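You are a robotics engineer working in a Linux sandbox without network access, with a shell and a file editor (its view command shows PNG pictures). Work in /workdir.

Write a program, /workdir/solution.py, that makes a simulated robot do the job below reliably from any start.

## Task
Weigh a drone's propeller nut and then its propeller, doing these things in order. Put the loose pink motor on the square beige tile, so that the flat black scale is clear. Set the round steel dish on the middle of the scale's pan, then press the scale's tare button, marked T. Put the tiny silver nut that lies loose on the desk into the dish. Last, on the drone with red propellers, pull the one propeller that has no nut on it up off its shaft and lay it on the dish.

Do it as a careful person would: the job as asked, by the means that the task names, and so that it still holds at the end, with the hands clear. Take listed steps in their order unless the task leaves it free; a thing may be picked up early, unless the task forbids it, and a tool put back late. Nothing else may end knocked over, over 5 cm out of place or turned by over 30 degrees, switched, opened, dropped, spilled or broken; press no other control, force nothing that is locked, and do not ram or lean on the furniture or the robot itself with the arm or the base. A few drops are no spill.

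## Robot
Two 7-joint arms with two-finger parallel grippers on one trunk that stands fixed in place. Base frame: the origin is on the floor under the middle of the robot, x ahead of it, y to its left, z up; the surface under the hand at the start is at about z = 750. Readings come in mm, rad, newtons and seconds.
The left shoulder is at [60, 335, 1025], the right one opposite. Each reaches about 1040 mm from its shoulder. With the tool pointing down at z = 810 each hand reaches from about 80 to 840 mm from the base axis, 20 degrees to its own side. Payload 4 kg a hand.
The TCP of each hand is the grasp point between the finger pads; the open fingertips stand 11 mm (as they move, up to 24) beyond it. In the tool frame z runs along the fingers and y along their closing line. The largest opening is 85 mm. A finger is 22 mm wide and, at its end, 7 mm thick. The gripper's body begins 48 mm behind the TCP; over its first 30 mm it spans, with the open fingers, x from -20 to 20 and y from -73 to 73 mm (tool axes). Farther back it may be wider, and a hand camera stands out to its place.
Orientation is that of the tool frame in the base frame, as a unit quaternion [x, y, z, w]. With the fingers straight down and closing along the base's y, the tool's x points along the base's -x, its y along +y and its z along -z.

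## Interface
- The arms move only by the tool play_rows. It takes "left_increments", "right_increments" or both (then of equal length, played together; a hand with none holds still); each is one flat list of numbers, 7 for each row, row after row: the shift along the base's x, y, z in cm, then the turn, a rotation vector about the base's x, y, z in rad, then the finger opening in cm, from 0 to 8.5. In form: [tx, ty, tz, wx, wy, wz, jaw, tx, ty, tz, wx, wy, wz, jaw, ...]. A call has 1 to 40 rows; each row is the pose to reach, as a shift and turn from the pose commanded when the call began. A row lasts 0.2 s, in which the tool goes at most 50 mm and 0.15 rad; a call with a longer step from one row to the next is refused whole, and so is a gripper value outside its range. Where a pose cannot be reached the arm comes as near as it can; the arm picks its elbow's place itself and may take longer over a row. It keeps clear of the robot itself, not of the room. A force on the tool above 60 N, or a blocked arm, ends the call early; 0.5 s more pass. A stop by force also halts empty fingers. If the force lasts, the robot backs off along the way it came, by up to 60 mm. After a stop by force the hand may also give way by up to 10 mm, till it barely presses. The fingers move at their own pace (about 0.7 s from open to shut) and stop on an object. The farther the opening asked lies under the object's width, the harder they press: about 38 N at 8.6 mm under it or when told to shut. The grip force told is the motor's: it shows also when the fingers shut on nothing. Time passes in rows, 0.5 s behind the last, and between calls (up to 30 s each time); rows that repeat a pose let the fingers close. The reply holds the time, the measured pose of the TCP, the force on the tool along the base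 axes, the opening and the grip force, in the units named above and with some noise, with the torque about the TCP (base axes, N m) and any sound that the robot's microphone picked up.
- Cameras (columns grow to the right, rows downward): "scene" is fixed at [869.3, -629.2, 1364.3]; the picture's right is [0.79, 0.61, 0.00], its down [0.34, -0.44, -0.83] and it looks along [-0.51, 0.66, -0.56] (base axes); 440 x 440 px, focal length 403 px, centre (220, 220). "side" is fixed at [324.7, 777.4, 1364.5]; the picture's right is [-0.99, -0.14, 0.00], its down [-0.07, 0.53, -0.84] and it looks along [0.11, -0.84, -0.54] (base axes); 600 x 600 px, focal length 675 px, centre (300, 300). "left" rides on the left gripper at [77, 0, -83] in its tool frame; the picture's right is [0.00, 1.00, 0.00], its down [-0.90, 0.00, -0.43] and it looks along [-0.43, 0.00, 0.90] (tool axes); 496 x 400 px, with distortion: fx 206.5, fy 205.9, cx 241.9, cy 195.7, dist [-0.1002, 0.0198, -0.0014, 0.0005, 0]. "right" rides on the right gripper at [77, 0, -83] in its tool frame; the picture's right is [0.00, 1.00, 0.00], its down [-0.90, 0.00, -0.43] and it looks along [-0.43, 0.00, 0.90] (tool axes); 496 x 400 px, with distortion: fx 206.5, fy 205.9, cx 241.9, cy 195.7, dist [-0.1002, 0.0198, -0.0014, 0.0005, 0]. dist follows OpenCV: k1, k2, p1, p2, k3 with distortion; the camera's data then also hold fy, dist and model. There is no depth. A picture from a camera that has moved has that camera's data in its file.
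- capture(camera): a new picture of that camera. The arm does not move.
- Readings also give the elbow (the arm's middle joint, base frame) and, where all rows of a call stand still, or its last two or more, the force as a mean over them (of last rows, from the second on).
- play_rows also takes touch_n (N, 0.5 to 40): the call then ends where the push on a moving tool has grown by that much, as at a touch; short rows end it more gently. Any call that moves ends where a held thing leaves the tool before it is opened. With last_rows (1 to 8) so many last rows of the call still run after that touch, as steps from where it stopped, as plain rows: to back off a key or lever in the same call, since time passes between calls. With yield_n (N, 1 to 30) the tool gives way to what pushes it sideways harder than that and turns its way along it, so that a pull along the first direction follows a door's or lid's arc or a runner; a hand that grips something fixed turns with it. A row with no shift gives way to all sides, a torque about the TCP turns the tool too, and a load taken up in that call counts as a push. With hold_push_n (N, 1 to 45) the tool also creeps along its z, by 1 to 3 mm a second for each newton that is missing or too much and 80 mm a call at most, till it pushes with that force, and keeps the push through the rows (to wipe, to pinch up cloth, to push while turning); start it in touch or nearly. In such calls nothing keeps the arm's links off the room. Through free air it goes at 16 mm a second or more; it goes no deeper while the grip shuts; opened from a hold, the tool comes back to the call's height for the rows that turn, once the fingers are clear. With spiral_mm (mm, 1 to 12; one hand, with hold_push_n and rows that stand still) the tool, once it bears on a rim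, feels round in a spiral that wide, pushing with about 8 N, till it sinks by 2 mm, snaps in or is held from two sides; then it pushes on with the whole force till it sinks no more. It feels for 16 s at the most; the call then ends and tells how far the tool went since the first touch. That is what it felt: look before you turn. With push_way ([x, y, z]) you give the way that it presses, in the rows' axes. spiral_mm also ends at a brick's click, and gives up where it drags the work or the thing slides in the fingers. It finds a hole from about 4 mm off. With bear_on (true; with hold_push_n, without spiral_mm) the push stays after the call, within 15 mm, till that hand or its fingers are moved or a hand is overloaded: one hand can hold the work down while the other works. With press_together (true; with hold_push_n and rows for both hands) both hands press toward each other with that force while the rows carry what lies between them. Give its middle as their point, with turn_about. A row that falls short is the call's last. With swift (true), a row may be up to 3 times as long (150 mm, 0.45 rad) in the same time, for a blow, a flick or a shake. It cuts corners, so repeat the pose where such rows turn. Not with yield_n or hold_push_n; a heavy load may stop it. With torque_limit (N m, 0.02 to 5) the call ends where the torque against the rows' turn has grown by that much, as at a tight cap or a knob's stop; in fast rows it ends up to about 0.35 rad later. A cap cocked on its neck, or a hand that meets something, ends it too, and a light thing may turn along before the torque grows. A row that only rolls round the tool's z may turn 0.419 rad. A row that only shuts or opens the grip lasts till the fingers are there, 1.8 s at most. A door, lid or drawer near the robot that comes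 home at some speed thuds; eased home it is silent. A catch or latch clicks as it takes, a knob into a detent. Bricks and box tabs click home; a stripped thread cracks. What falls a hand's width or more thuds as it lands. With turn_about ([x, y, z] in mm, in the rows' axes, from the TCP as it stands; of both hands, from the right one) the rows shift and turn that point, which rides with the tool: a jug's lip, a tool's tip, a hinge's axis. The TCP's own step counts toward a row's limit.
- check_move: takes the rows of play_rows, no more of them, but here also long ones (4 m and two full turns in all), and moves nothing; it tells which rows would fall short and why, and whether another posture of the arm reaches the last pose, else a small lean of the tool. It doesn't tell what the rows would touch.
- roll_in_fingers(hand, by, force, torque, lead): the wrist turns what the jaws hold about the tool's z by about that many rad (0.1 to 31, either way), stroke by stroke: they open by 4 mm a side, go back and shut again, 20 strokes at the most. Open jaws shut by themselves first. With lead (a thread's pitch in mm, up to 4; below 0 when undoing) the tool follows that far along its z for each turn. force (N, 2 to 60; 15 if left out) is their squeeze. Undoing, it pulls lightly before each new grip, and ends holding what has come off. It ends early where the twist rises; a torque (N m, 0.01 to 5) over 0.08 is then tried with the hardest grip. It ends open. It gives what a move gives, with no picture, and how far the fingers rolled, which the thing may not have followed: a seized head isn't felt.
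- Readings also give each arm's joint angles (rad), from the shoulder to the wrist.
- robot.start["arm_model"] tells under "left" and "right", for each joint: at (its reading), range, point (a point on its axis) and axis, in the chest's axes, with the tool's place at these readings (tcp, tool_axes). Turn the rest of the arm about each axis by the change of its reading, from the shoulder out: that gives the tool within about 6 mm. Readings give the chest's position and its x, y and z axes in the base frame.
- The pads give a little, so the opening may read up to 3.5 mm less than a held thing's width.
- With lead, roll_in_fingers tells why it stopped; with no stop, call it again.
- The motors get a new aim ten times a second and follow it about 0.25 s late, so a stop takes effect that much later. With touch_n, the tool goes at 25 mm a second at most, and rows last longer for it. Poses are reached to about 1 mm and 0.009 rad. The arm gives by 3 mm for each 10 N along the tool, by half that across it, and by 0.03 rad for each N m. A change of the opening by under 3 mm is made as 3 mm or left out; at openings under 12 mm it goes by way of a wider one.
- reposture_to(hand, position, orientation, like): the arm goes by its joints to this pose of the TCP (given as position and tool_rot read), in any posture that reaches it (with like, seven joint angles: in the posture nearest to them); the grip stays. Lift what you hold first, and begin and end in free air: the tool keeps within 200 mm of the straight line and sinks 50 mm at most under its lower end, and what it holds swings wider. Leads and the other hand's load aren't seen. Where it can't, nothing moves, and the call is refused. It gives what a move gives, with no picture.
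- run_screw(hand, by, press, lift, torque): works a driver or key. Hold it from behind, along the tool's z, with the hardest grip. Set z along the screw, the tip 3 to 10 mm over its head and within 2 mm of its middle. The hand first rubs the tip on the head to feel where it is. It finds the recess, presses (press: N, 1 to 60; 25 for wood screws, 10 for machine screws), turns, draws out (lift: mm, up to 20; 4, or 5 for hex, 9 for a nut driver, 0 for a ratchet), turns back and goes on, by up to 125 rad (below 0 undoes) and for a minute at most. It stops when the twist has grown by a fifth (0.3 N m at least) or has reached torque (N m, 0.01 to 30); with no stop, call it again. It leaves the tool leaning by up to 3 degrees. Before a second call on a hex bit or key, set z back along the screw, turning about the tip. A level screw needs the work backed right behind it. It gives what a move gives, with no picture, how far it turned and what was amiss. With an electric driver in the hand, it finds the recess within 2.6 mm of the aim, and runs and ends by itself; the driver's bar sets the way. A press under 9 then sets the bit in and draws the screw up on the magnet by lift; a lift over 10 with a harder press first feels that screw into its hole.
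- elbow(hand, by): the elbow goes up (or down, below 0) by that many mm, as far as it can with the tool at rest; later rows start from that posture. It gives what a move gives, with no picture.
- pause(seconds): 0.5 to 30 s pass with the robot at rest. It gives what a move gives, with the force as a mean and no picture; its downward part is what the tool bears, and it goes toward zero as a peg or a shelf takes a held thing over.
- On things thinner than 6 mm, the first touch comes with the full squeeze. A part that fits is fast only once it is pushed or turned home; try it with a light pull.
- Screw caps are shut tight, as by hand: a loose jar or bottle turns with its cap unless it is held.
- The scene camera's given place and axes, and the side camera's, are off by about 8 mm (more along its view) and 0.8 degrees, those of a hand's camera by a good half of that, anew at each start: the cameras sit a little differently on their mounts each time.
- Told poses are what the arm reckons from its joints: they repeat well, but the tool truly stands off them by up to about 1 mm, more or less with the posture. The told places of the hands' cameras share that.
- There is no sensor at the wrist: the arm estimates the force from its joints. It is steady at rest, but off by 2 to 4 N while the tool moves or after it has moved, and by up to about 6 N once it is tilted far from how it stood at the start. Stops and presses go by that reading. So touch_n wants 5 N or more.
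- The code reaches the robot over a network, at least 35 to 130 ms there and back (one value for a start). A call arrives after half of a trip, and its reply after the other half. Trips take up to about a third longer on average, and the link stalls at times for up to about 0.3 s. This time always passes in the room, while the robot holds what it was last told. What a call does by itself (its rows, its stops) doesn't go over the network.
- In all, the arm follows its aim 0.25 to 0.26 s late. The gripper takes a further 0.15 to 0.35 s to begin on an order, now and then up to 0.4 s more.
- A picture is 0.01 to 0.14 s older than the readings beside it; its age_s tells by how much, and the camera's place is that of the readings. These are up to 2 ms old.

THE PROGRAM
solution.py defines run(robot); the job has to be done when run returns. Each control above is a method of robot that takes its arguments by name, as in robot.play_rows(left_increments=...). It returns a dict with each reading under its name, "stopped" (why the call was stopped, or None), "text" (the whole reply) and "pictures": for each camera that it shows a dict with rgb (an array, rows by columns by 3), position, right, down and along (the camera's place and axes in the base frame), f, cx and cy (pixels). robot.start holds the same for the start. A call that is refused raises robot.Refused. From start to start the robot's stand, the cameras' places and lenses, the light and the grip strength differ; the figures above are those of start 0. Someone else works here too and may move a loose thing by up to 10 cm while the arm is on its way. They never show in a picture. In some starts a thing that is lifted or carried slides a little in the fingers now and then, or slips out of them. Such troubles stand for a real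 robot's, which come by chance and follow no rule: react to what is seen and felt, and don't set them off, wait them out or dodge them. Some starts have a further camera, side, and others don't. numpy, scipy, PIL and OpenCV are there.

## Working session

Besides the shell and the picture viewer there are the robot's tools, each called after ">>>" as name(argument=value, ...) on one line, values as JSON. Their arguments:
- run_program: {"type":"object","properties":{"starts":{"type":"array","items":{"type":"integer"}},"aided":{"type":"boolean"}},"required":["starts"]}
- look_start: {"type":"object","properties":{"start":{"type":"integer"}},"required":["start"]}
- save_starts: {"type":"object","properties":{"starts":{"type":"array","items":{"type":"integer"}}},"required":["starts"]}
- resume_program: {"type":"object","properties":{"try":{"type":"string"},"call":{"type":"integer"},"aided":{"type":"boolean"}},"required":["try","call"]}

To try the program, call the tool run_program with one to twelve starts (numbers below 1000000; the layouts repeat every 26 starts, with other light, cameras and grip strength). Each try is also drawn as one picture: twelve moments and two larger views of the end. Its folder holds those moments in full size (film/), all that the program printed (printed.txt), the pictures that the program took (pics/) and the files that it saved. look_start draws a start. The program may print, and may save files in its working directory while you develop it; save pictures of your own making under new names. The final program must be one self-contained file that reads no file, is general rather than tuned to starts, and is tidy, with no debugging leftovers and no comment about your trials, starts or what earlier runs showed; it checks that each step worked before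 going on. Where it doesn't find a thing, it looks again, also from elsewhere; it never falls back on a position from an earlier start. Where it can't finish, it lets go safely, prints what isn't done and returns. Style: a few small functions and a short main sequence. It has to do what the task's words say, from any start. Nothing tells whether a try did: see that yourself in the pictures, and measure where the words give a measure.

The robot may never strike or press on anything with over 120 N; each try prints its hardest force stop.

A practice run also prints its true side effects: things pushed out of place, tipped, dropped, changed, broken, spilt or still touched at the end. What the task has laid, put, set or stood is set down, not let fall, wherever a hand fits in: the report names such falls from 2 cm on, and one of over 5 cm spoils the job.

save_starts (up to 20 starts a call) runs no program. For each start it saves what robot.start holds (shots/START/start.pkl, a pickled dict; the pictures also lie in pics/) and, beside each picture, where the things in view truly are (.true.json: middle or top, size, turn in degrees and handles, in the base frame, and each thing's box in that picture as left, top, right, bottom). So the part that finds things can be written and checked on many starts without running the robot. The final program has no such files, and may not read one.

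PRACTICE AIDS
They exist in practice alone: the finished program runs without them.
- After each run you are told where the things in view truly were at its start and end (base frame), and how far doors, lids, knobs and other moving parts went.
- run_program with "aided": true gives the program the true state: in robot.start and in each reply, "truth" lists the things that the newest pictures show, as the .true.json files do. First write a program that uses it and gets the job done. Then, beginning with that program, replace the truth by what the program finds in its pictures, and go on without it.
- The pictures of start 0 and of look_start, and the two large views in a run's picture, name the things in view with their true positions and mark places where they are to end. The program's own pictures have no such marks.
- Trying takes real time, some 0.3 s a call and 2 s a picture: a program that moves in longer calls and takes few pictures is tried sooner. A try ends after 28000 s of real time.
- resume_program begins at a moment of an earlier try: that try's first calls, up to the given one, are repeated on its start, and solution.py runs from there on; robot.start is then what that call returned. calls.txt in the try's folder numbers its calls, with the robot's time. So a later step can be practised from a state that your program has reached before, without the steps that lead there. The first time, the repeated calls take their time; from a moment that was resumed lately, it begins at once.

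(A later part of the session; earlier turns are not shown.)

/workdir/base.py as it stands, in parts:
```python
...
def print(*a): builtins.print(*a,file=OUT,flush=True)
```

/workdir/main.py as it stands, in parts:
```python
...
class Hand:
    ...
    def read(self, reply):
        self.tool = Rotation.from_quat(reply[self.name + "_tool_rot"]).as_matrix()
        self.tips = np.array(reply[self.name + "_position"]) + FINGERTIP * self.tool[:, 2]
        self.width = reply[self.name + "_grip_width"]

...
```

>>> run_program(starts=[3,7,12,13,14,15,16,17], aided=true)

```text
start 3: the program ran to its end; ended at 369 s after 160 calls; force stops 0; side effects: none; picture: runs/011_start3/film.png
truly, at the start (base frame, mm): spare 2306 motor middle [390.0, 50.0, 774.0], turned -90.0 degrees; ceramic charging tile top [750.0, -10.0, 756.0], turned -90.0 degrees; parts dish middle [380.0, 240.0, 762.0], turned -90.0 degrees; kitchen scale pan top [398.0, 50.0, 768.0], turned -90.0 degrees; kitchen scale tare button middle [294.0, -5.0, 769.0], slid to -0.0 (shut 0.0, open 2.0); propeller nut middle [410.0, -100.0, 754.0], turned -90.0 degrees; nut dish top [380.0, 240.0, 757.0], turned -90.0 degrees; red drone nose starboard motor middle [365.0, -241.0, 776.0], turned to 0.0 degrees (shut 0.0, open 360.0); yellow battery middle [545.0, 150.0, 768.0], turned -90.0 degrees; battery checker middle [565.0, 250.0, 766.0], turned 0.0 degrees; red nose starboard propeller middle [358.0, -250.0, 786.0], turned -90.0 degrees; red drone nose strap tab middle [427.0, -303.0, 796.0], turned to -0.0 degrees (shut 0.0, open 70.0); propeller nut middle [497.0, -263.0, 794.0], turned -90.0 degrees; blue battery middle [635.0, 150.0, 766.0], turned -90.0 degrees; charge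 lead plug middle [612.0, 214.0, 754.0], turned -180.0 degrees; radio pitch stick middle [626.0, 364.0, 814.0], turned to -0.0 degrees (shut -25.0, open 25.0)
truly, at the end (base frame, mm): spare 2306 motor middle [742.0, -11.0, 762.0], turned -90.0 degrees; ceramic charging tile top [750.0, -10.0, 756.0], turned -90.0 degrees; parts dish middle [399.0, 53.0, 780.0], turned -88.0 degrees; kitchen scale pan top [398.0, 50.0, 768.0], turned -90.0 degrees; kitchen scale tare button middle [294.0, -5.0, 769.0], slid to -0.0 (shut 0.0, open 2.0); propeller nut middle [399.0, 55.0, 779.0], turned -120.0 degrees; nut dish top [399.0, 53.0, 775.0], turned -88.0 degrees; red drone nose starboard motor middle [365.0, -240.0, 776.0], turned to -2.9 degrees (shut 0.0, open 360.0); red drone tail strap tab middle [456.0, -384.0, 797.0], turned to -0.0 degrees (shut 0.0, open 70.0); propeller nut middle [334.0, -418.0, 793.0], turned -90.0 degrees; propeller nut middle [373.0, -474.0, 795.0], turned -90.0 degrees; red drone tail battery strap middle [460.0, -359.0, 792.0], slid to -0.0 (shut -3.0, open 3.0); propeller nut middle [467.0, -440.0, 793.0], turned -90.0 degrees; red drone nose battery strap middle [421.0, -327.0, 790.0], slid to -0.0 (shut -3.0, open 3.0); red nose port propeller middle [339.0, -429.0, 785.0], turned -90.0 degrees; amber nose starboard propeller middle [377.0, -462.0, 788.0], turned -90.0 degrees
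truly, parts that move: kitchen scale tare button slides from 0 (shut) to 2 (open) mm: -0 at the start, -0 to 1.5 on the way, -0 at the end; red drone nose starboard motor turns from 0 (shut) to 360 (open) degrees: 0 at the start, -2.9 to 2.1 on the way, -2.9 at the end; red drone nose strap tab turns from 0 (shut) to 70 (open) degrees: -0 at the start, -0 to -0 on the way, -0 at the end; radio pitch stick turns from -25 (shut) to 25 (open) degrees: -0 at the start, -0 to -0 on the way, -0 at the end; red drone tail strap tab turns from 0 (shut) to 70 (open) degrees: -0 at the start, -0 to -0 on the way, -0 at the end; red drone tail battery strap slides from -3 (shut) to 3 (open) mm: -0 at the start, -0 to -0 on the way, -0 at the end; red drone nose battery strap slides from -3 (shut) to 3 (open) mm: -0 at the start, -0 to -0 on the way, -0 at the end; spare 2306 motor bell turns from 0 (shut) to 360 (open) degrees: 0 at the start, -0.5 to 0 on the way, -0.5 at the end

start 7: the program ran to its end; ended at 324 s after 145 calls; force stops 0; side effects: none; picture: runs/011_start7/film.png
truly, at the start (base frame, mm): spare 2306 motor middle [440.0, 50.0, 774.0], turned -90.0 degrees; ceramic charging tile top [800.0, -10.0, 756.0], turned -90.0 degrees; parts dish middle [430.0, 240.0, 762.0], turned -90.0 degrees; kitchen scale pan top [448.0, 50.0, 768.0], turned -90.0 degrees; kitchen scale tare button middle [344.0, -5.0, 769.0], slid to -0.0 (shut 0.0, open 2.0); propeller nut middle [460.0, -100.0, 754.0], turned -90.0 degrees; nut dish top [430.0, 240.0, 757.0], turned -90.0 degrees; red drone nose starboard motor middle [415.0, -241.0, 776.0], turned to 0.0 degrees (shut 0.0, open 360.0); yellow battery middle [595.0, 150.0, 768.0], turned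 -90.0 degrees; spare 2306 motor bell middle [448.0, 50.0, 787.0], turned to 0.0 degrees (shut 0.0, open 360.0); battery checker middle [615.0, 250.0, 766.0], turned 0.0 degrees; propeller nut middle [547.0, -263.0, 794.0], turned -90.0 degrees; kitchen scale middle [430.0, 50.0, 759.0], turned -90.0 degrees; charge lead plug middle [662.0, 214.0, 754.0], turned 180.0 degrees; red drone nose strap tab middle [476.0, -303.0, 796.0], turned to -0.0 degrees (shut 0.0, open 70.0); red tail starboard propeller middle [544.0, -251.0, 786.0], turned -90.0 degrees
truly, at the end (base frame, mm): spare 2306 motor middle [791.0, -10.0, 762.0], turned -97.0 degrees; ceramic charging tile top [800.0, -10.0, 756.0], turned -90.0 degrees; parts dish middle [447.0, 52.0, 780.0], turned -87.0 degrees; kitchen scale pan top [448.0, 50.0, 768.0], turned -90.0 degrees; kitchen scale tare button middle [344.0, -5.0, 769.0], slid to -0.0 (shut 0.0, open 2.0); propeller nut middle [447.0, 51.0, 779.0], turned -91.0 degrees; nut dish top [447.0, 52.0, 775.0], turned -87.0 degrees; red drone nose starboard motor middle [415.0, -241.0, 776.0], turned to -1.5 degrees (shut 0.0, open 360.0); propeller nut middle [386.0, -419.0, 793.0], turned -89.0 degrees; red nose port propeller middle [390.0, -430.0, 785.0], turned -89.0 degrees; propeller nut middle [423.0, -474.0, 795.0], turned -90.0 degrees; amber nose starboard propeller middle [427.0, -462.0, 788.0], turned -90.0 degrees; red drone nose port motor middle [386.0, -419.0, 775.0], turned to 0.8 degrees (shut 0.0, open 360.0); red drone tail strap tab middle [507.0, -384.0, 797.0], turned to -0.0 degrees (shut 0.0, open 70.0); red drone nose battery strap middle [472.0, -327.0, 790.0], slid to -0.0 (shut -3.0, open 3.0); red drone nose strap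 tab middle [476.0, -302.0, 796.0], turned to -0.0 degrees (shut 0.0, open 70.0)
truly, parts that move: kitchen scale tare button slides from 0 (shut) to 2 (open) mm: -0 at the start, -0 to 1.5 on the way, -0 at the end; red drone nose starboard motor turns from 0 (shut) to 360 (open) degrees: 0 at the start, -1.5 to 0 on the way, -1.5 at the end; spare 2306 motor bell turns from 0 (shut) to 360 (open) degrees: 0 at the start, -1.1 to 0 on the way, -0.6 at the end; red drone nose strap tab turns from 0 (shut) to 70 (open) degrees: -0 at the start, -0 to -0 on the way, -0 at the end; red drone nose port motor turns from 0 (shut) to 360 (open) degrees: 0.3 at the start, 0.3 to 0.8 on the way, 0.8 at the end; red drone tail strap tab turns from 0 (shut) to 70 (open) degrees: -0 at the start, -0 to -0 on the way, -0 at the end; red drone nose battery strap slides from -3 (shut) to 3 (open) mm: -0 at the start, -0 to -0 on the way, -0 at the end; charger stop button slides from 0 (shut) to 2 (open) mm: -0 at the start, -0 to -0 on the way, -0 at the end

start 12: the program ran to its end; ended at 404 s after 178 calls; force stops 0; side effects: none; picture: runs/011_start12/film.png
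truly, at the start (base frame, mm): spare 2306 motor middle [390.0, 50.0, 774.0], turned -90.0 degrees; ceramic charging tile top [750.0, -10.0, 756.0], turned -90.0 degrees; parts dish middle [380.0, 240.0, 762.0], turned -90.0 degrees; kitchen scale pan top [398.0, 50.0, 768.0], turned -90.0 degrees; kitchen scale tare button middle [294.0, -5.0, 769.0], slid to -0.0 (shut 0.0, open 2.0); propeller nut middle [410.0, -100.0, 754.0], turned -90.0 degrees; nut dish top [380.0, 240.0, 757.0], turned -90.0 degrees; red drone nose starboard motor middle [365.0, -241.0, 776.0], turned to 0.0 degrees (shut 0.0, open 360.0); yellow battery middle [545.0, 150.0, 768.0], turned -90.0 degrees; red drone nose strap tab middle [426.0, -303.0, 796.0], turned to -0.0 degrees (shut 0.0, open 70.0); red drone power socket middle [515.0, -351.0, 807.0], turned to 8.0 degrees (shut -15.0, open 45.0); propeller nut middle [497.0, -263.0, 794.0], turned -90.0 degrees; battery checker middle [565.0, 250.0, 766.0], turned 0.0 degrees; red drone nose battery strap middle [422.0, -328.0, 790.0], slid to -0.0 (shut -3.0, open 3.0); red drone tail battery strap middle [461.0, -360.0, 792.0], slid to -0.0 (shut -3.0, open 3.0); red tail starboard propeller middle [494.0, -251.0, 786.0], turned -90.0 degrees
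truly, at the end (base frame, mm): spare 2306 motor middle [748.0, -12.0, 762.0], turned -91.0 degrees; ceramic charging tile top [750.0, -10.0, 756.0], turned -90.0 degrees; parts dish middle [399.0, 52.0, 780.0], turned -89.0 degrees; kitchen scale pan top [398.0, 50.0, 768.0], turned -90.0 degrees; kitchen scale tare button middle [294.0, -5.0, 769.0], slid to -0.0 (shut 0.0, open 2.0); propeller nut middle [397.0, 53.0, 779.0], turned -110.0 degrees; nut dish top [399.0, 52.0, 775.0], turned -89.0 degrees; red drone nose starboard motor middle [364.0, -241.0, 776.0], turned to 1.9 degrees (shut 0.0, open 360.0); red drone tail strap tab middle [457.0, -384.0, 797.0], turned to -0.0 degrees (shut 0.0, open 70.0); propeller nut middle [335.0, -419.0, 793.0], turned -89.0 degrees; propeller nut middle [373.0, -474.0, 795.0], turned -90.0 degrees; red drone tail battery strap middle [461.0, -359.0, 792.0], slid to -0.0 (shut -3.0, open 3.0); propeller nut middle [468.0, -440.0, 793.0], turned -90.0 degrees; red drone nose battery strap middle [422.0, -327.0, 790.0], slid to -0.0 (shut -3.0, open 3.0); red nose port propeller middle [339.0, -430.0, 785.0], turned -89.0 degrees; amber nose starboard propeller middle [377.0, -462.0, 788.0], turned -90.0 degrees
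truly, parts that move: kitchen scale tare button slides from 0 (shut) to 2 (open) mm: -0 at the start, -0 to 1.5 on the way, -0 at the end; red drone nose starboard motor turns from 0 (shut) to 360 (open) degrees: 0 at the start, -0.6 to 1.9 on the way, 1.9 at the end; red drone nose strap tab turns from 0 (shut) to 70 (open) degrees: -0 at the start, -0 to -0 on the way, -0 at the end; red drone power socket turns from -15 (shut) to 45 (open) degrees: 8 at the start, 8 to 8 on the way, 8 at the end; red drone nose battery strap slides from -3 (shut) to 3 (open) mm: -0 at the start, -0 to -0 on the way, -0 at the end; red drone tail battery strap slides from -3 (shut) to 3 (open) mm: -0 at the start, -0 to -0 on the way, -0 at the end; red drone tail strap tab turns from 0 (shut) to 70 (open) degrees: -0 at the start, -0 to -0 on the way, -0 at the end; spare 2306 motor bell turns from 0 (shut) to 360 (open) degrees: 0 at the start, 0 to 0 on the way, -0 at the end

start 13: the program ran to its end; ended at 333 s after 149 calls; force stops 0; side effects: none; picture: runs/011_start13/film.png
truly, at the start (base frame, mm): spare 2306 motor middle [440.0, 50.0, 774.0], turned -90.0 degrees; ceramic charging tile top [800.0, -10.0, 756.0], turned -90.0 degrees; parts dish middle [430.0, 240.0, 762.0], turned -90.0 degrees; kitchen scale pan top [448.0, 50.0, 768.0], turned -90.0 degrees; kitchen scale tare button middle [344.0, -5.0, 769.0], slid to -0.0 (shut 0.0, open 2.0); propeller nut middle [460.0, -100.0, 754.0], turned -90.0 degrees; nut dish top [430.0, 240.0, 757.0], turned -90.0 degrees; red drone nose starboard motor middle [415.0, -241.0, 776.0], turned to 0.0 degrees (shut 0.0, open 360.0); red drone nose strap tab middle [476.0, -303.0, 796.0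], turned to -0.0 degrees (shut 0.0, open 70.0); propeller nut middle [547.0, -263.0, 794.0], turned -90.0 degrees; red tail starboard propeller middle [544.0, -251.0, 786.0], turned -90.0 degrees; red nose starboard propeller middle [408.0, -250.0, 786.0], turned -90.0 degrees; red drone nose battery strap middle [472.0, -328.0, 790.0], slid to -0.0 (shut -3.0, open 3.0); red drone power socket middle [565.0, -351.0, 807.0], turned to 8.0 degrees (shut -15.0, open 45.0); red drone tail starboard motor middle [547.0, -263.0, 776.0], turned to -0.3 degrees (shut 0.0, open 360.0); red drone tail battery strap middle [511.0, -360.0, 792.0], slid to -0.0 (shut -3.0, open 3.0)
truly, at the end (base frame, mm): spare 2306 motor middle [790.0, -10.0, 762.0], turned -97.0 degrees; ceramic charging tile top [800.0, -10.0, 756.0], turned -90.0 degrees; parts dish middle [448.0, 53.0, 780.0], turned -89.0 degrees; kitchen scale pan top [448.0, 50.0, 768.0], turned -90.0 degrees; kitchen scale tare button middle [344.0, -5.0, 769.0], slid to -0.0 (shut 0.0, open 2.0); propeller nut middle [448.0, 52.0, 779.0], turned -90.0 degrees; nut dish top [448.0, 53.0, 775.0], turned -89.0 degrees; red drone nose starboard motor middle [415.0, -241.0, 776.0], turned to -2.6 degrees (shut 0.0, open 360.0); propeller nut middle [385.0, -419.0, 793.0], turned -89.0 degrees; red nose port propeller middle [389.0, -430.0, 785.0], turned -89.0 degrees; propeller nut middle [423.0, -474.0, 795.0], turned -90.0 degrees; amber nose starboard propeller middle [427.0, -462.0, 788.0], turned -90.0 degrees; red drone nose port motor middle [385.0, -419.0, 775.0], turned to 0.3 degrees (shut 0.0, open 360.0); red drone tail strap tab middle [507.0, -384.0, 797.0], turned to -0.0 degrees (shut 0.0, open 70.0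); red drone nose battery strap middle [472.0, -327.0, 790.0], slid to -0.0 (shut -3.0, open 3.0); amber drone nose starboard motor middle [423.0, -474.0, 776.0], turned to -0.1 degrees (shut 0.0, open 360.0)
truly, parts that move: kitchen scale tare button slides from 0 (shut) to 2 (open) mm: -0 at the start, -0 to 1.5 on the way, -0 at the end; red drone nose starboard motor turns from 0 (shut) to 360 (open) degrees: 0 at the start, -4.4 to 0 on the way, -2.6 at the end; red drone nose strap tab turns from 0 (shut) to 70 (open) degrees: -0 at the start, -0 to -0 on the way, -0 at the end; red drone nose battery strap slides from -3 (shut) to 3 (open) mm: -0 at the start, -0 to -0 on the way, -0 at the end; red drone power socket turns from -15 (shut) to 45 (open) degrees: 8 at the start, 8 to 8 on the way, 8 at the end; red drone tail starboard motor turns from 0 (shut) to 360 (open) degrees: -0.3 at the start, -0.3 to -0.2 on the way, -0.2 at the end; red drone tail battery strap slides from -3 (shut) to 3 (open) mm: -0 at the start, -0 to -0 on the way, -0 at the end; red drone tail strap tab turns from 0 (shut) to 70 (open) degrees: -0 at the start, -0 to -0 on the way, -0 at the end

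start 14: the program ran to its end; ended at 335 s after 146 calls; force stops 0; side effects: none; picture: runs/011_start14/film.png
truly, at the start (base frame, mm): spare 2306 motor middle [390.0, 100.0, 774.0], turned -90.0 degrees; ceramic charging tile top [750.0, 40.0, 756.0], turned -90.0 degrees; parts dish middle [380.0, 290.0, 762.0], turned -90.0 degrees; kitchen scale pan top [398.0, 100.0, 768.0], turned -90.0 degrees; kitchen scale tare button middle [294.0, 45.0, 769.0], slid to -0.0 (shut 0.0, open 2.0); propeller nut middle [410.0, -50.0, 754.0], turned -90.0 degrees; nut dish top [380.0, 290.0, 757.0], turned -90.0 degrees; red drone nose starboard motor middle [365.0, -191.0, 776.0], turned to 0.0 degrees (shut 0.0, open 360.0); radio pitch stick middle [626.0, 414.0, 814.0], turned to -0.0 degrees (shut -25.0, open 25.0); battery checker middle [565.0, 300.0, 766.0], turned 0.0 degrees; yellow battery middle [545.0, 200.0, 768.0], turned -90.0 degrees; charge lead plug middle [612.0, 264.0, 754.0], turned 180.0 degrees; blue battery middle [635.0, 200.0, 766.0], turned -90.0 degrees; radio roll gimbal middle [626.0, 414.0, 788.0], turned to 0.0 degrees (shut -25.0, open 25.0); propeller nut middle [497.0, -213.0, 794.0], turned -90.0 degrees; charge lead middle [637.0, 319.0, 753.0]
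truly, at the end (base frame, mm): spare 2306 motor middle [741.0, 39.0, 762.0], turned -91.0 degrees; ceramic charging tile top [750.0, 40.0, 756.0], turned -90.0 degrees; parts dish middle [398.0, 103.0, 780.0], turned -88.0 degrees; kitchen scale pan top [398.0, 100.0, 768.0], turned -90.0 degrees; kitchen scale tare button middle [294.0, 45.0, 769.0], slid to -0.0 (shut 0.0, open 2.0); propeller nut middle [398.0, 103.0, 779.0], turned -89.0 degrees; nut dish top [398.0, 103.0, 775.0], turned -88.0 degrees; red drone nose starboard motor middle [364.0, -191.0, 776.0], turned to 1.1 degrees (shut 0.0, open 360.0); propeller nut middle [373.0, -424.0, 795.0], turned -91.0 degrees; amber nose starboard propeller middle [378.0, -412.0, 788.0], turned -91.0 degrees; propeller nut middle [469.0, -389.0, 793.0], turned -89.0 degrees; propeller nut middle [336.0, -369.0, 793.0], turned -88.0 degrees; amber drone nose strap tab middle [434.0, -507.0, 810.0], turned to -0.0 degrees (shut 0.0, open 70.0); red drone tail strap tab middle [457.0, -334.0, 797.0], turned to -0.0 degrees (shut 0.0, open 70.0); red tail port propeller middle [464.0, -378.0, 785.0], turned -89.0 degrees; red nose port propeller middle [340.0, -380.0, 785.0], turned -88.0 degrees
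truly, parts that move: kitchen scale tare button slides from 0 (shut) to 2 (open) mm: -0 at the start, -0 to 1.6 on the way, -0 at the end; red drone nose starboard motor turns from 0 (shut) to 360 (open) degrees: 0 at the start, -0.7 to 1.1 on the way, 1.1 at the end; radio pitch stick turns from -25 (shut) to 25 (open) degrees: -0 at the start, -0 to -0 on the way, -0 at the end; radio roll gimbal turns from -25 (shut) to 25 (open) degrees: 0 at the start, 0 to 0 on the way, 0 at the end; amber drone nose strap tab turns from 0 (shut) to 70 (open) degrees: -0 at the start, -0 to -0 on the way, -0 at the end; red drone tail strap tab turns from 0 (shut) to 70 (open) degrees: -0 at the start, -0 to -0 on the way, -0 at the end; spare 2306 motor bell turns from 0 (shut) to 360 (open) degrees: 0 at the start, -0.1 to 0.2 on the way, -0.1 at the end; charger stop button slides from 0 (shut) to 2 (open) mm: -0 at the start, -0 to -0 on the way, -0 at the end

start 15: the program ran to its end; ended at 328 s after 146 calls; force stops 0; side effects: none; picture: runs/011_start15/film.png
truly, at the start (base frame, mm): spare 2306 motor middle [390.0, 50.0, 774.0], turned -90.0 degrees; ceramic charging tile top [750.0, -10.0, 756.0], turned -90.0 degrees; parts dish middle [380.0, 240.0, 762.0], turned -90.0 degrees; kitchen scale pan top [398.0, 50.0, 768.0], turned -90.0 degrees; kitchen scale tare button middle [294.0, -5.0, 769.0], slid to -0.0 (shut 0.0, open 2.0); propeller nut middle [410.0, -100.0, 754.0], turned -90.0 degrees; nut dish top [380.0, 240.0, 757.0], turned -90.0 degrees; red drone nose starboard motor middle [365.0, -241.0, 776.0], turned to 0.0 degrees (shut 0.0, open 360.0); red drone power socket middle [515.0, -351.0, 807.0], turned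 to 8.0 degrees (shut -15.0, open 45.0); red drone nose strap tab middle [426.0, -303.0, 796.0], turned to -0.0 degrees (shut 0.0, open 70.0); propeller nut middle [497.0, -263.0, 794.0], turned -90.0 degrees; yellow battery middle [545.0, 150.0, 768.0], turned -90.0 degrees; red drone nose battery strap middle [422.0, -328.0, 790.0], slid to -0.0 (shut -3.0, open 3.0); red tail starboard propeller middle [494.0, -251.0, 786.0], turned -90.0 degrees; red drone tail battery strap middle [461.0, -360.0, 792.0], slid to -0.0 (shut -3.0, open 3.0); red drone tail strap tab middle [457.0, -385.0, 797.0], turned to -0.0 degrees (shut 0.0, open 70.0)
truly, at the end (base frame, mm): spare 2306 motor middle [740.0, -12.0, 762.0], turned -91.0 degrees; ceramic charging tile top [750.0, -10.0, 756.0], turned -90.0 degrees; parts dish middle [398.0, 53.0, 780.0], turned -91.0 degrees; kitchen scale pan top [398.0, 50.0, 768.0], turned -90.0 degrees; kitchen scale tare button middle [294.0, -5.0, 769.0], slid to -0.0 (shut 0.0, open 2.0); propeller nut middle [398.0, 53.0, 779.0], turned -90.0 degrees; nut dish top [398.0, 53.0, 775.0], turned -91.0 degrees; red drone nose starboard motor middle [365.0, -241.0, 776.0], turned to -4.1 degrees (shut 0.0, open 360.0); red drone tail strap tab middle [458.0, -384.0, 797.0], turned to -0.0 degrees (shut 0.0, open 70.0); propeller nut middle [336.0, -419.0, 793.0], turned -87.0 degrees; propeller nut middle [373.0, -474.0, 795.0], turned -91.0 degrees; red drone tail battery strap middle [462.0, -359.0, 792.0], slid to 0.0 (shut -3.0, open 3.0); propeller nut middle [469.0, -439.0, 793.0], turned -89.0 degrees; red drone nose battery strap middle [422.0, -327.0, 790.0], slid to -0.0 (shut -3.0, open 3.0); red nose port propeller middle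 [341.0, -430.0, 785.0], turned -87.0 degrees; amber nose starboard propeller middle [378.0, -462.0, 788.0], turned -91.0 degrees
truly, parts that move: kitchen scale tare button slides from 0 (shut) to 2 (open) mm: -0 at the start, -0 to 1.6 on the way, -0 at the end; red drone nose starboard motor turns from 0 (shut) to 360 (open) degrees: 0 at the start, -4.1 to 0 on the way, -4.1 at the end; red drone power socket turns from -15 (shut) to 45 (open) degrees: 8 at the start, 8 to 8 on the way, 8 at the end; red drone nose strap tab turns from 0 (shut) to 70 (open) degrees: -0 at the start, -0 to -0 on the way, -0 at the end; red drone nose battery strap slides from -3 (shut) to 3 (open) mm: -0 at the start, -0 to -0 on the way, -0 at the end; red drone tail battery strap slides from -3 (shut) to 3 (open) mm: -0 at the start, -0 to -0 on the way, 0 at the end; red drone tail strap tab turns from 0 (shut) to 70 (open) degrees: -0 at the start, -0 to -0 on the way, -0 at the end; spare 2306 motor bell turns from 0 (shut) to 360 (open) degrees: 0 at the start, -0.1 to 0.2 on the way, -0.1 at the end

start 16: the program ran to its end; ended at 365 s after 164 calls; force stops 0; side effects: none; picture: runs/011_start16/film.png
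truly, at the start (base frame, mm): spare 2306 motor middle [440.0, 50.0, 774.0], turned -90.0 degrees; ceramic charging tile top [800.0, -10.0, 756.0], turned -90.0 degrees; parts dish middle [430.0, 240.0, 762.0], turned -90.0 degrees; kitchen scale pan top [448.0, 50.0, 768.0], turned -90.0 degrees; kitchen scale tare button middle [344.0, -5.0, 769.0], slid to -0.0 (shut 0.0, open 2.0); propeller nut middle [460.0, -100.0, 754.0], turned -90.0 degrees; nut dish top [430.0, 240.0, 757.0], turned -90.0 degrees; red drone nose starboard motor middle [415.0, -241.0, 776.0], turned to 0.0 degrees (shut 0.0, open 360.0); red drone nose strap tab middle [476.0, -303.0, 796.0], turned to -0.0 degrees (shut 0.0, open 70.0); propeller nut middle [547.0, -263.0, 794.0], turned -90.0 degrees; red drone nose battery strap middle [472.0, -328.0, 790.0], slid to -0.0 (shut -3.0, open 3.0); yellow battery middle [595.0, 150.0, 768.0], turned -90.0 degrees; red nose starboard propeller middle [408.0, -250.0, 786.0], turned -90.0 degrees; red tail starboard propeller middle [544.0, -251.0, 786.0], turned -90.0 degrees; spare 2306 motor bell middle [448.0, 50.0, 787.0], turned to 0.0 degrees (shut 0.0, open 360.0); red drone power socket middle [565.0, -351.0, 807.0], turned to 8.0 degrees (shut -15.0, open 45.0)
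truly, at the end (base frame, mm): spare 2306 motor middle [793.0, -11.0, 762.0], turned -90.0 degrees; ceramic charging tile top [800.0, -10.0, 756.0], turned -90.0 degrees; parts dish middle [450.0, 51.0, 780.0], turned -109.0 degrees; kitchen scale pan top [448.0, 50.0, 768.0], turned -90.0 degrees; kitchen scale tare button middle [344.0, -5.0, 769.0], slid to -0.0 (shut 0.0, open 2.0); propeller nut middle [450.0, 51.0, 779.0], turned -90.0 degrees; nut dish top [450.0, 51.0, 775.0], turned -109.0 degrees; red drone nose starboard motor middle [415.0, -241.0, 776.0], turned to 1.6 degrees (shut 0.0, open 360.0); propeller nut middle [386.0, -419.0, 793.0], turned -88.0 degrees; red nose port propeller middle [390.0, -431.0, 785.0], turned -88.0 degrees; propeller nut middle [423.0, -474.0, 795.0], turned -91.0 degrees; amber nose starboard propeller middle [427.0, -462.0, 788.0], turned -91.0 degrees; red drone nose port motor middle [386.0, -419.0, 775.0], turned to 1.1 degrees (shut 0.0, open 360.0); red drone tail strap tab middle [507.0, -384.0, 797.0], turned to -0.0 degrees (shut 0.0, open 70.0); red drone nose battery strap middle [472.0, -327.0, 790.0], slid to -0.0 (shut -3.0, open 3.0); red drone nose strap tab middle [476.0, -302.0, 796.0], turned to -0.0 degrees (shut 0.0, open 70.0)
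truly, parts that move: kitchen scale tare button slides from 0 (shut) to 2 (open) mm: -0 at the start, -0 to 1.5 on the way, -0 at the end; red drone nose starboard motor turns from 0 (shut) to 360 (open) degrees: 0 at the start, 0 to 2.4 on the way, 1.6 at the end; red drone nose strap tab turns from 0 (shut) to 70 (open) degrees: -0 at the start, -0 to -0 on the way, -0 at the end; red drone nose battery strap slides from -3 (shut) to 3 (open) mm: -0 at the start, -0 to -0 on the way, -0 at the end; spare 2306 motor bell turns from 0 (shut) to 360 (open) degrees: 0 at the start, -0.1 to 0 on the way, -0.1 at the end; red drone power socket turns from -15 (shut) to 45 (open) degrees: 8 at the start, 8 to 8 on the way, 8 at the end; red drone tail strap tab turns from 0 (shut) to 70 (open) degrees: -0 at the start, -0 to -0 on the way, -0 at the end; red drone nose port motor turns from 0 (shut) to 360 (open) degrees: 0.3 at the start, 0.3 to 1.1 on the way, 1.1 at the end

start 17: the program ran to its end; ended at 360 s after 161 calls; force stops 0; side effects: none; picture: runs/011_start17/film.png
truly, at the start (base frame, mm): spare 2306 motor middle [390.0, 100.0, 774.0], turned -90.0 degrees; ceramic charging tile top [750.0, 40.0, 756.0], turned -90.0 degrees; parts dish middle [380.0, 290.0, 762.0], turned -90.0 degrees; kitchen scale pan top [398.0, 100.0, 768.0], turned -90.0 degrees; kitchen scale tare button middle [294.0, 45.0, 769.0], slid to -0.0 (shut 0.0, open 2.0); propeller nut middle [410.0, -50.0, 754.0], turned -90.0 degrees; nut dish top [380.0, 290.0, 757.0], turned -90.0 degrees; red drone nose starboard motor middle [365.0, -191.0, 776.0], turned to 0.0 degrees (shut 0.0, open 360.0); propeller nut middle [497.0, -213.0, 794.0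], turned -90.0 degrees; red tail starboard propeller middle [494.0, -201.0, 786.0], turned -90.0 degrees; red drone tail starboard motor middle [497.0, -213.0, 776.0], turned to -0.3 degrees (shut 0.0, open 360.0); tied strap bundle middle [481.0, -153.0, 770.0], turned -88.0 degrees; red drone power socket middle [515.0, -301.0, 807.0], turned to 8.0 degrees (shut -15.0, open 45.0); second speaker middle [678.0, -100.0, 837.0], turned -86.0 degrees; red drone nose strap tab middle [427.0, -253.0, 796.0], turned to -0.0 degrees (shut 0.0, open 70.0); neck strap middle [580.0, -140.0, 763.0], its own corners [[589.0, -11.0, 751.0], [520.0, -99.0, 753.0], [520.0, -99.0, 774.0], [592.0, -11.0, 772.0]], 36% lying open
truly, at the end (base frame, mm): spare 2306 motor middle [740.0, 39.0, 762.0], turned -90.0 degrees; ceramic charging tile top [750.0, 40.0, 756.0], turned -90.0 degrees; parts dish middle [399.0, 102.0, 780.0], turned -90.0 degrees; kitchen scale pan top [398.0, 100.0, 768.0], turned -90.0 degrees; kitchen scale tare button middle [294.0, 45.0, 769.0], slid to -0.0 (shut 0.0, open 2.0); propeller nut middle [399.0, 102.0, 779.0], turned -90.0 degrees; nut dish top [399.0, 102.0, 775.0], turned -90.0 degrees; red drone nose starboard motor middle [365.0, -191.0, 776.0], turned to -6.2 degrees (shut 0.0, open 360.0); propeller nut middle [373.0, -424.0, 795.0], turned -91.0 degrees; amber nose starboard propeller middle [378.0, -412.0, 788.0], turned -91.0 degrees; propeller nut middle [469.0, -390.0, 793.0], turned -89.0 degrees; propeller nut middle [336.0, -369.0, 793.0], turned -88.0 degrees; amber drone nose strap tab middle [434.0, -507.0, 810.0], turned to -0.0 degrees (shut 0.0, open 70.0); red drone tail strap tab middle [458.0, -334.0, 797.0], turned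 to -0.0 degrees (shut 0.0, open 70.0); red tail port propeller middle [464.0, -378.0, 785.0], turned -89.0 degrees; red nose port propeller middle [341.0, -380.0, 785.0], turned -88.0 degrees
truly, parts that move: kitchen scale tare button slides from 0 (shut) to 2 (open) mm: -0 at the start, -0 to 1.6 on the way, -0 at the end; red drone nose starboard motor turns from 0 (shut) to 360 (open) degrees: 0 at the start, -6.2 to 0 on the way, -6.2 at the end; red drone tail starboard motor turns from 0 (shut) to 360 (open) degrees: -0.3 at the start, -0.3 to 1.8 on the way, 1.8 at the end; red drone power socket turns from -15 (shut) to 45 (open) degrees: 8 at the start, 8 to 8 on the way, 8 at the end; red drone nose strap tab turns from 0 (shut) to 70 (open) degrees: -0 at the start, -0 to -0 on the way, -0 at the end; amber drone nose strap tab turns from 0 (shut) to 70 (open) degrees: -0 at the start, -0 to -0 on the way, -0 at the end; red drone tail strap tab turns from 0 (shut) to 70 (open) degrees: -0 at the start, -0 to -0 on the way, -0 at the end; spare 2306 motor bell turns from 0 (shut) to 360 (open) degrees: 0 at the start, -1.5 to 0 on the way, -0.4 at the end
```

```bash
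cd /workdir; cat > summ.py <<'E'
import sys,re
for d in sys.argv[1:]:
    print('==',d);o=[];fin={}
    L=open(d+'/out.txt').read().split('\n');pw=None
    for l in L:
        if 'SEE' in l:
            m=re.match(r'\s+SEE (\w+) (\d) ?([\d.]+)?',l);o.append(f"{m[1][:4]}{'*' if m[2]!='1' else ''}:{(m[3] or '-').lstrip('0')}")
        elif 'ZERO' in l:o.append(l.strip())
        elif 'TRUE' in l: fin[l.split()[1]]=l.split(None,2)[2]
        elif ' w ' in l:
            m=re.search(r' w ([\d.]+) ([\d.]+)',l);w,f=float(m[1]),float(m[2])
            if 'd [0. 0. 0.]' in l and pw and w<pw-3: o.append(f'GRIP({w},{f:.0f}N)')
            if 'left the tool' in l:o.append('LOST#'+l.split()[0])
            for h in re.findall(r'heard: (\w+)',l):o.append('<'+h+'>')
            pw=w
    print(' '.join(o))
    if fin: print('   ',{k:v for k,v in fin.items() if k in('prop','motor','nut','dish')})
E
python3 summ.py runs/011*
```

```text
== runs/011_start12
tile*:.87 tile:.90 moto*:.98 moto:.99 moto:.97 GRIP(28.7,36N) tile:.89 moto:.76 scal*:1.01 scal:1.53 dish*:.97 dish:.98 dish:.73 GRIP(5.9,36N) scal:1.27 dish:.99 scal:1.32 <click> scal:1.44 ZERO True dish:.99 nut*:.80 nut:.81 nut:.60 GRIP(2.8,0N) dish:.99 nut:.47 nut*:.64 nut:.87 nut:.59 GRIP(9.4,26N) dish:.99 nut:.56 dish:.99 prop*:.62 prop:1.00 prop:.89 GRIP(13.6,12N) <pop> dish:.94 prop:1.11
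    {'motor': '[748.0, -12.0, 762.0] -91.0 0', 'dish': '[399.0, 52.0, 780.0] -89.0 0', 'nut': '[397.0, 53.0, 779.0] -110.0 0', 'prop': '[391.0, 45.0, 793.0] -90.0 0'}
== runs/011_start13
tile*:.85 tile:.89 moto*:.97 moto:.98 moto:.97 GRIP(28.8,41N) tile:.89 moto:.54 scal*:.81 scal:1.10 dish*:.97 dish:.97 dish:.73 GRIP(5.9,40N) scal:1.14 dish:.99 scal:1.22 <click> scal:1.23 ZERO True dish:.98 nut*:.75 nut:.84 nut:.61 GRIP(9.5,37N) dish:.97 nut:.66 dish:.97 prop*:.74 prop:.99 prop:1.02 prop:.84 GRIP(13.7,23N) <pop> dish:.91 prop:1.03
    {'motor': '[790.0, -10.0, 762.0] -97.0 0', 'dish': '[448.0, 53.0, 780.0] -89.0 0', 'nut': '[448.0, 52.0, 779.0] -90.0 0', 'prop': '[440.0, 44.0, 793.0] -90.0 0'}
== runs/011_start14
tile*:.83 tile:.85 moto*:.98 moto:.99 moto:.95 GRIP(28.9,25N) tile:.87 moto:.87 scal*:.88 scal:.98 dish*:.93 dish:.97 dish:.74 GRIP(5.9,25N) scal:.90 dish:.98 scal:1.06 <click> scal:.96 ZERO True dish:.95 nut*:.65 nut:.81 nut:.54 GRIP(9.8,16N) dish:.96 nut:.51 dish:.95 prop*:.64 prop:.97 prop:.77 GRIP(13.7,17N) <pop> dish:.87 prop:1.04
    {'motor': '[741.0, 39.0, 762.0] -91.0 0', 'dish': '[398.0, 103.0, 780.0] -88.0 0', 'nut': '[398.0, 103.0, 779.0] -89.0 0', 'prop': '[390.0, 94.0, 793.0] -91.0 0'}
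== runs/011_start15
tile*:.86 tile:.85 moto*:.97 moto:.99 moto:.96 GRIP(28.8,43N) tile:.85 moto:.70 scal*:.85 scal:1.15 dish*:.96 dish:.95 dish:.75 GRIP(5.9,42N) scal:1.03 dish:.98 scal:1.04 <click> scal:1.20 ZERO True dish:.99 nut*:.77 nut:.85 nut:.58 GRIP(9.5,29N) dish:.97 nut:.65 dish:.98 prop*:.58 prop:1.00 prop:.84 GRIP(13.7,26N) <pop> dish:.92 prop:1.05
    {'motor': '[740.0, -12.0, 762.0] -91.0 0', 'dish': '[398.0, 53.0, 780.0] -91.0 0', 'nut': '[398.0, 53.0, 779.0] -90.0 0', 'prop': '[386.0, 43.0, 794.0] -90.0 1'}
== runs/011_start16
tile*:.89 tile:.88 moto*:.98 moto:.98 moto:.96 GRIP(28.9,32N) tile:.86 moto:.80 scal*:.92 scal:1.21 dish*:.97 dish:.96 dish:.74 GRIP(0.0,26N) scal:1.30 dish:.98 dish:.96 dish:.74 GRIP(6.3,31N) scal:1.03 dish:.99 scal:1.29 <click> scal:1.09 ZERO True dish:.99 nut*:.78 nut:.85 nut:.58 GRIP(9.6,23N) dish:.99 nut:.63 dish:.99 prop*:.69 prop:.95 prop:.85 GRIP(13.7,16N) <pop> dish:.95 prop:1.06
    {'motor': '[793.0, -11.0, 762.0] -90.0 0', 'dish': '[450.0, 51.0, 780.0] -109.0 0', 'nut': '[450.0, 51.0, 779.0] -90.0 0', 'prop': '[442.0, 42.0, 793.0] -90.0 0'}
== runs/011_start17
tile*:.87 tile:.89 moto*:.74 moto:.84 moto:.97 GRIP(28.8,36N) tile:.89 moto:.47 moto*:.54 moto:.58 scal*:.99 scal:1.37 dish*:.98 dish:.98 dish:.74 GRIP(6.1,36N) scal:1.22 dish:.99 scal:1.26 <click> scal:1.24 ZERO True dish:.99 nut*:.68 nut:.85 nut:.62 GRIP(9.6,23N) dish:.99 nut:.62 dish:.99 prop*:.78 prop:1.01 prop:.87 GRIP(13.4,18N) <pop> dish:.95 prop:1.06
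    {'motor': '[740.0, 39.0, 762.0] -90.0 0', 'dish': '[399.0, 102.0, 780.0] -90.0 0', 'nut': '[399.0, 102.0, 779.0] -90.0 0', 'prop': '[391.0, 94.0, 793.0] -88.0 0'}
== runs/011_start3
tile*:.84 tile:.89 moto*:.98 moto:.98 moto:.96 GRIP(28.9,31N) tile:.87 moto:.78 scal*:.92 scal:1.19 dish*:.95 dish:.97 dish:.75 GRIP(6.1,42N) scal:1.12 dish:.99 scal:1.01 <click> scal:1.22 ZERO True dish:.96 nut*:.79 nut:.82 nut:- dish:.97 nut:.70 nut:.82 nut:.58 GRIP(8.8,34N) dish:.96 nut:.67 dish:.98 prop*:.52 prop:.99 prop:.82 GRIP(13.6,17N) <pop> dish:.90 prop:1.00
    {'motor': '[742.0, -11.0, 762.0] -90.0 0', 'dish': '[399.0, 53.0, 780.0] -88.0 0', 'nut': '[399.0, 55.0, 779.0] -120.0 0', 'prop': '[391.0, 45.0, 793.0] -89.0 0'}
== runs/011_start7
tile*:.83 tile:.83 moto*:.98 moto:.99 moto:.96 GRIP(28.8,37N) tile:.84 moto:.88 scal*:.79 scal:1.01 dish*:.97 dish:.98 dish:.75 GRIP(6.0,37N) scal:.92 dish:.99 scal:.82 <click> scal:.97 ZERO True dish:.99 nut*:.72 nut:.82 nut:.62 GRIP(9.6,24N) dish:.99 nut:.55 dish:.99 prop*:.59 prop:.92 prop:.81 GRIP(13.5,22N) <pop> dish:.94 prop:1.05
    {'motor': '[791.0, -10.0, 762.0] -97.0 0', 'dish': '[447.0, 52.0, 780.0] -87.0 0', 'nut': '[447.0, 51.0, 779.0] -91.0 0', 'prop': '[441.0, 44.0, 793.0] -90.0 0'}
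```

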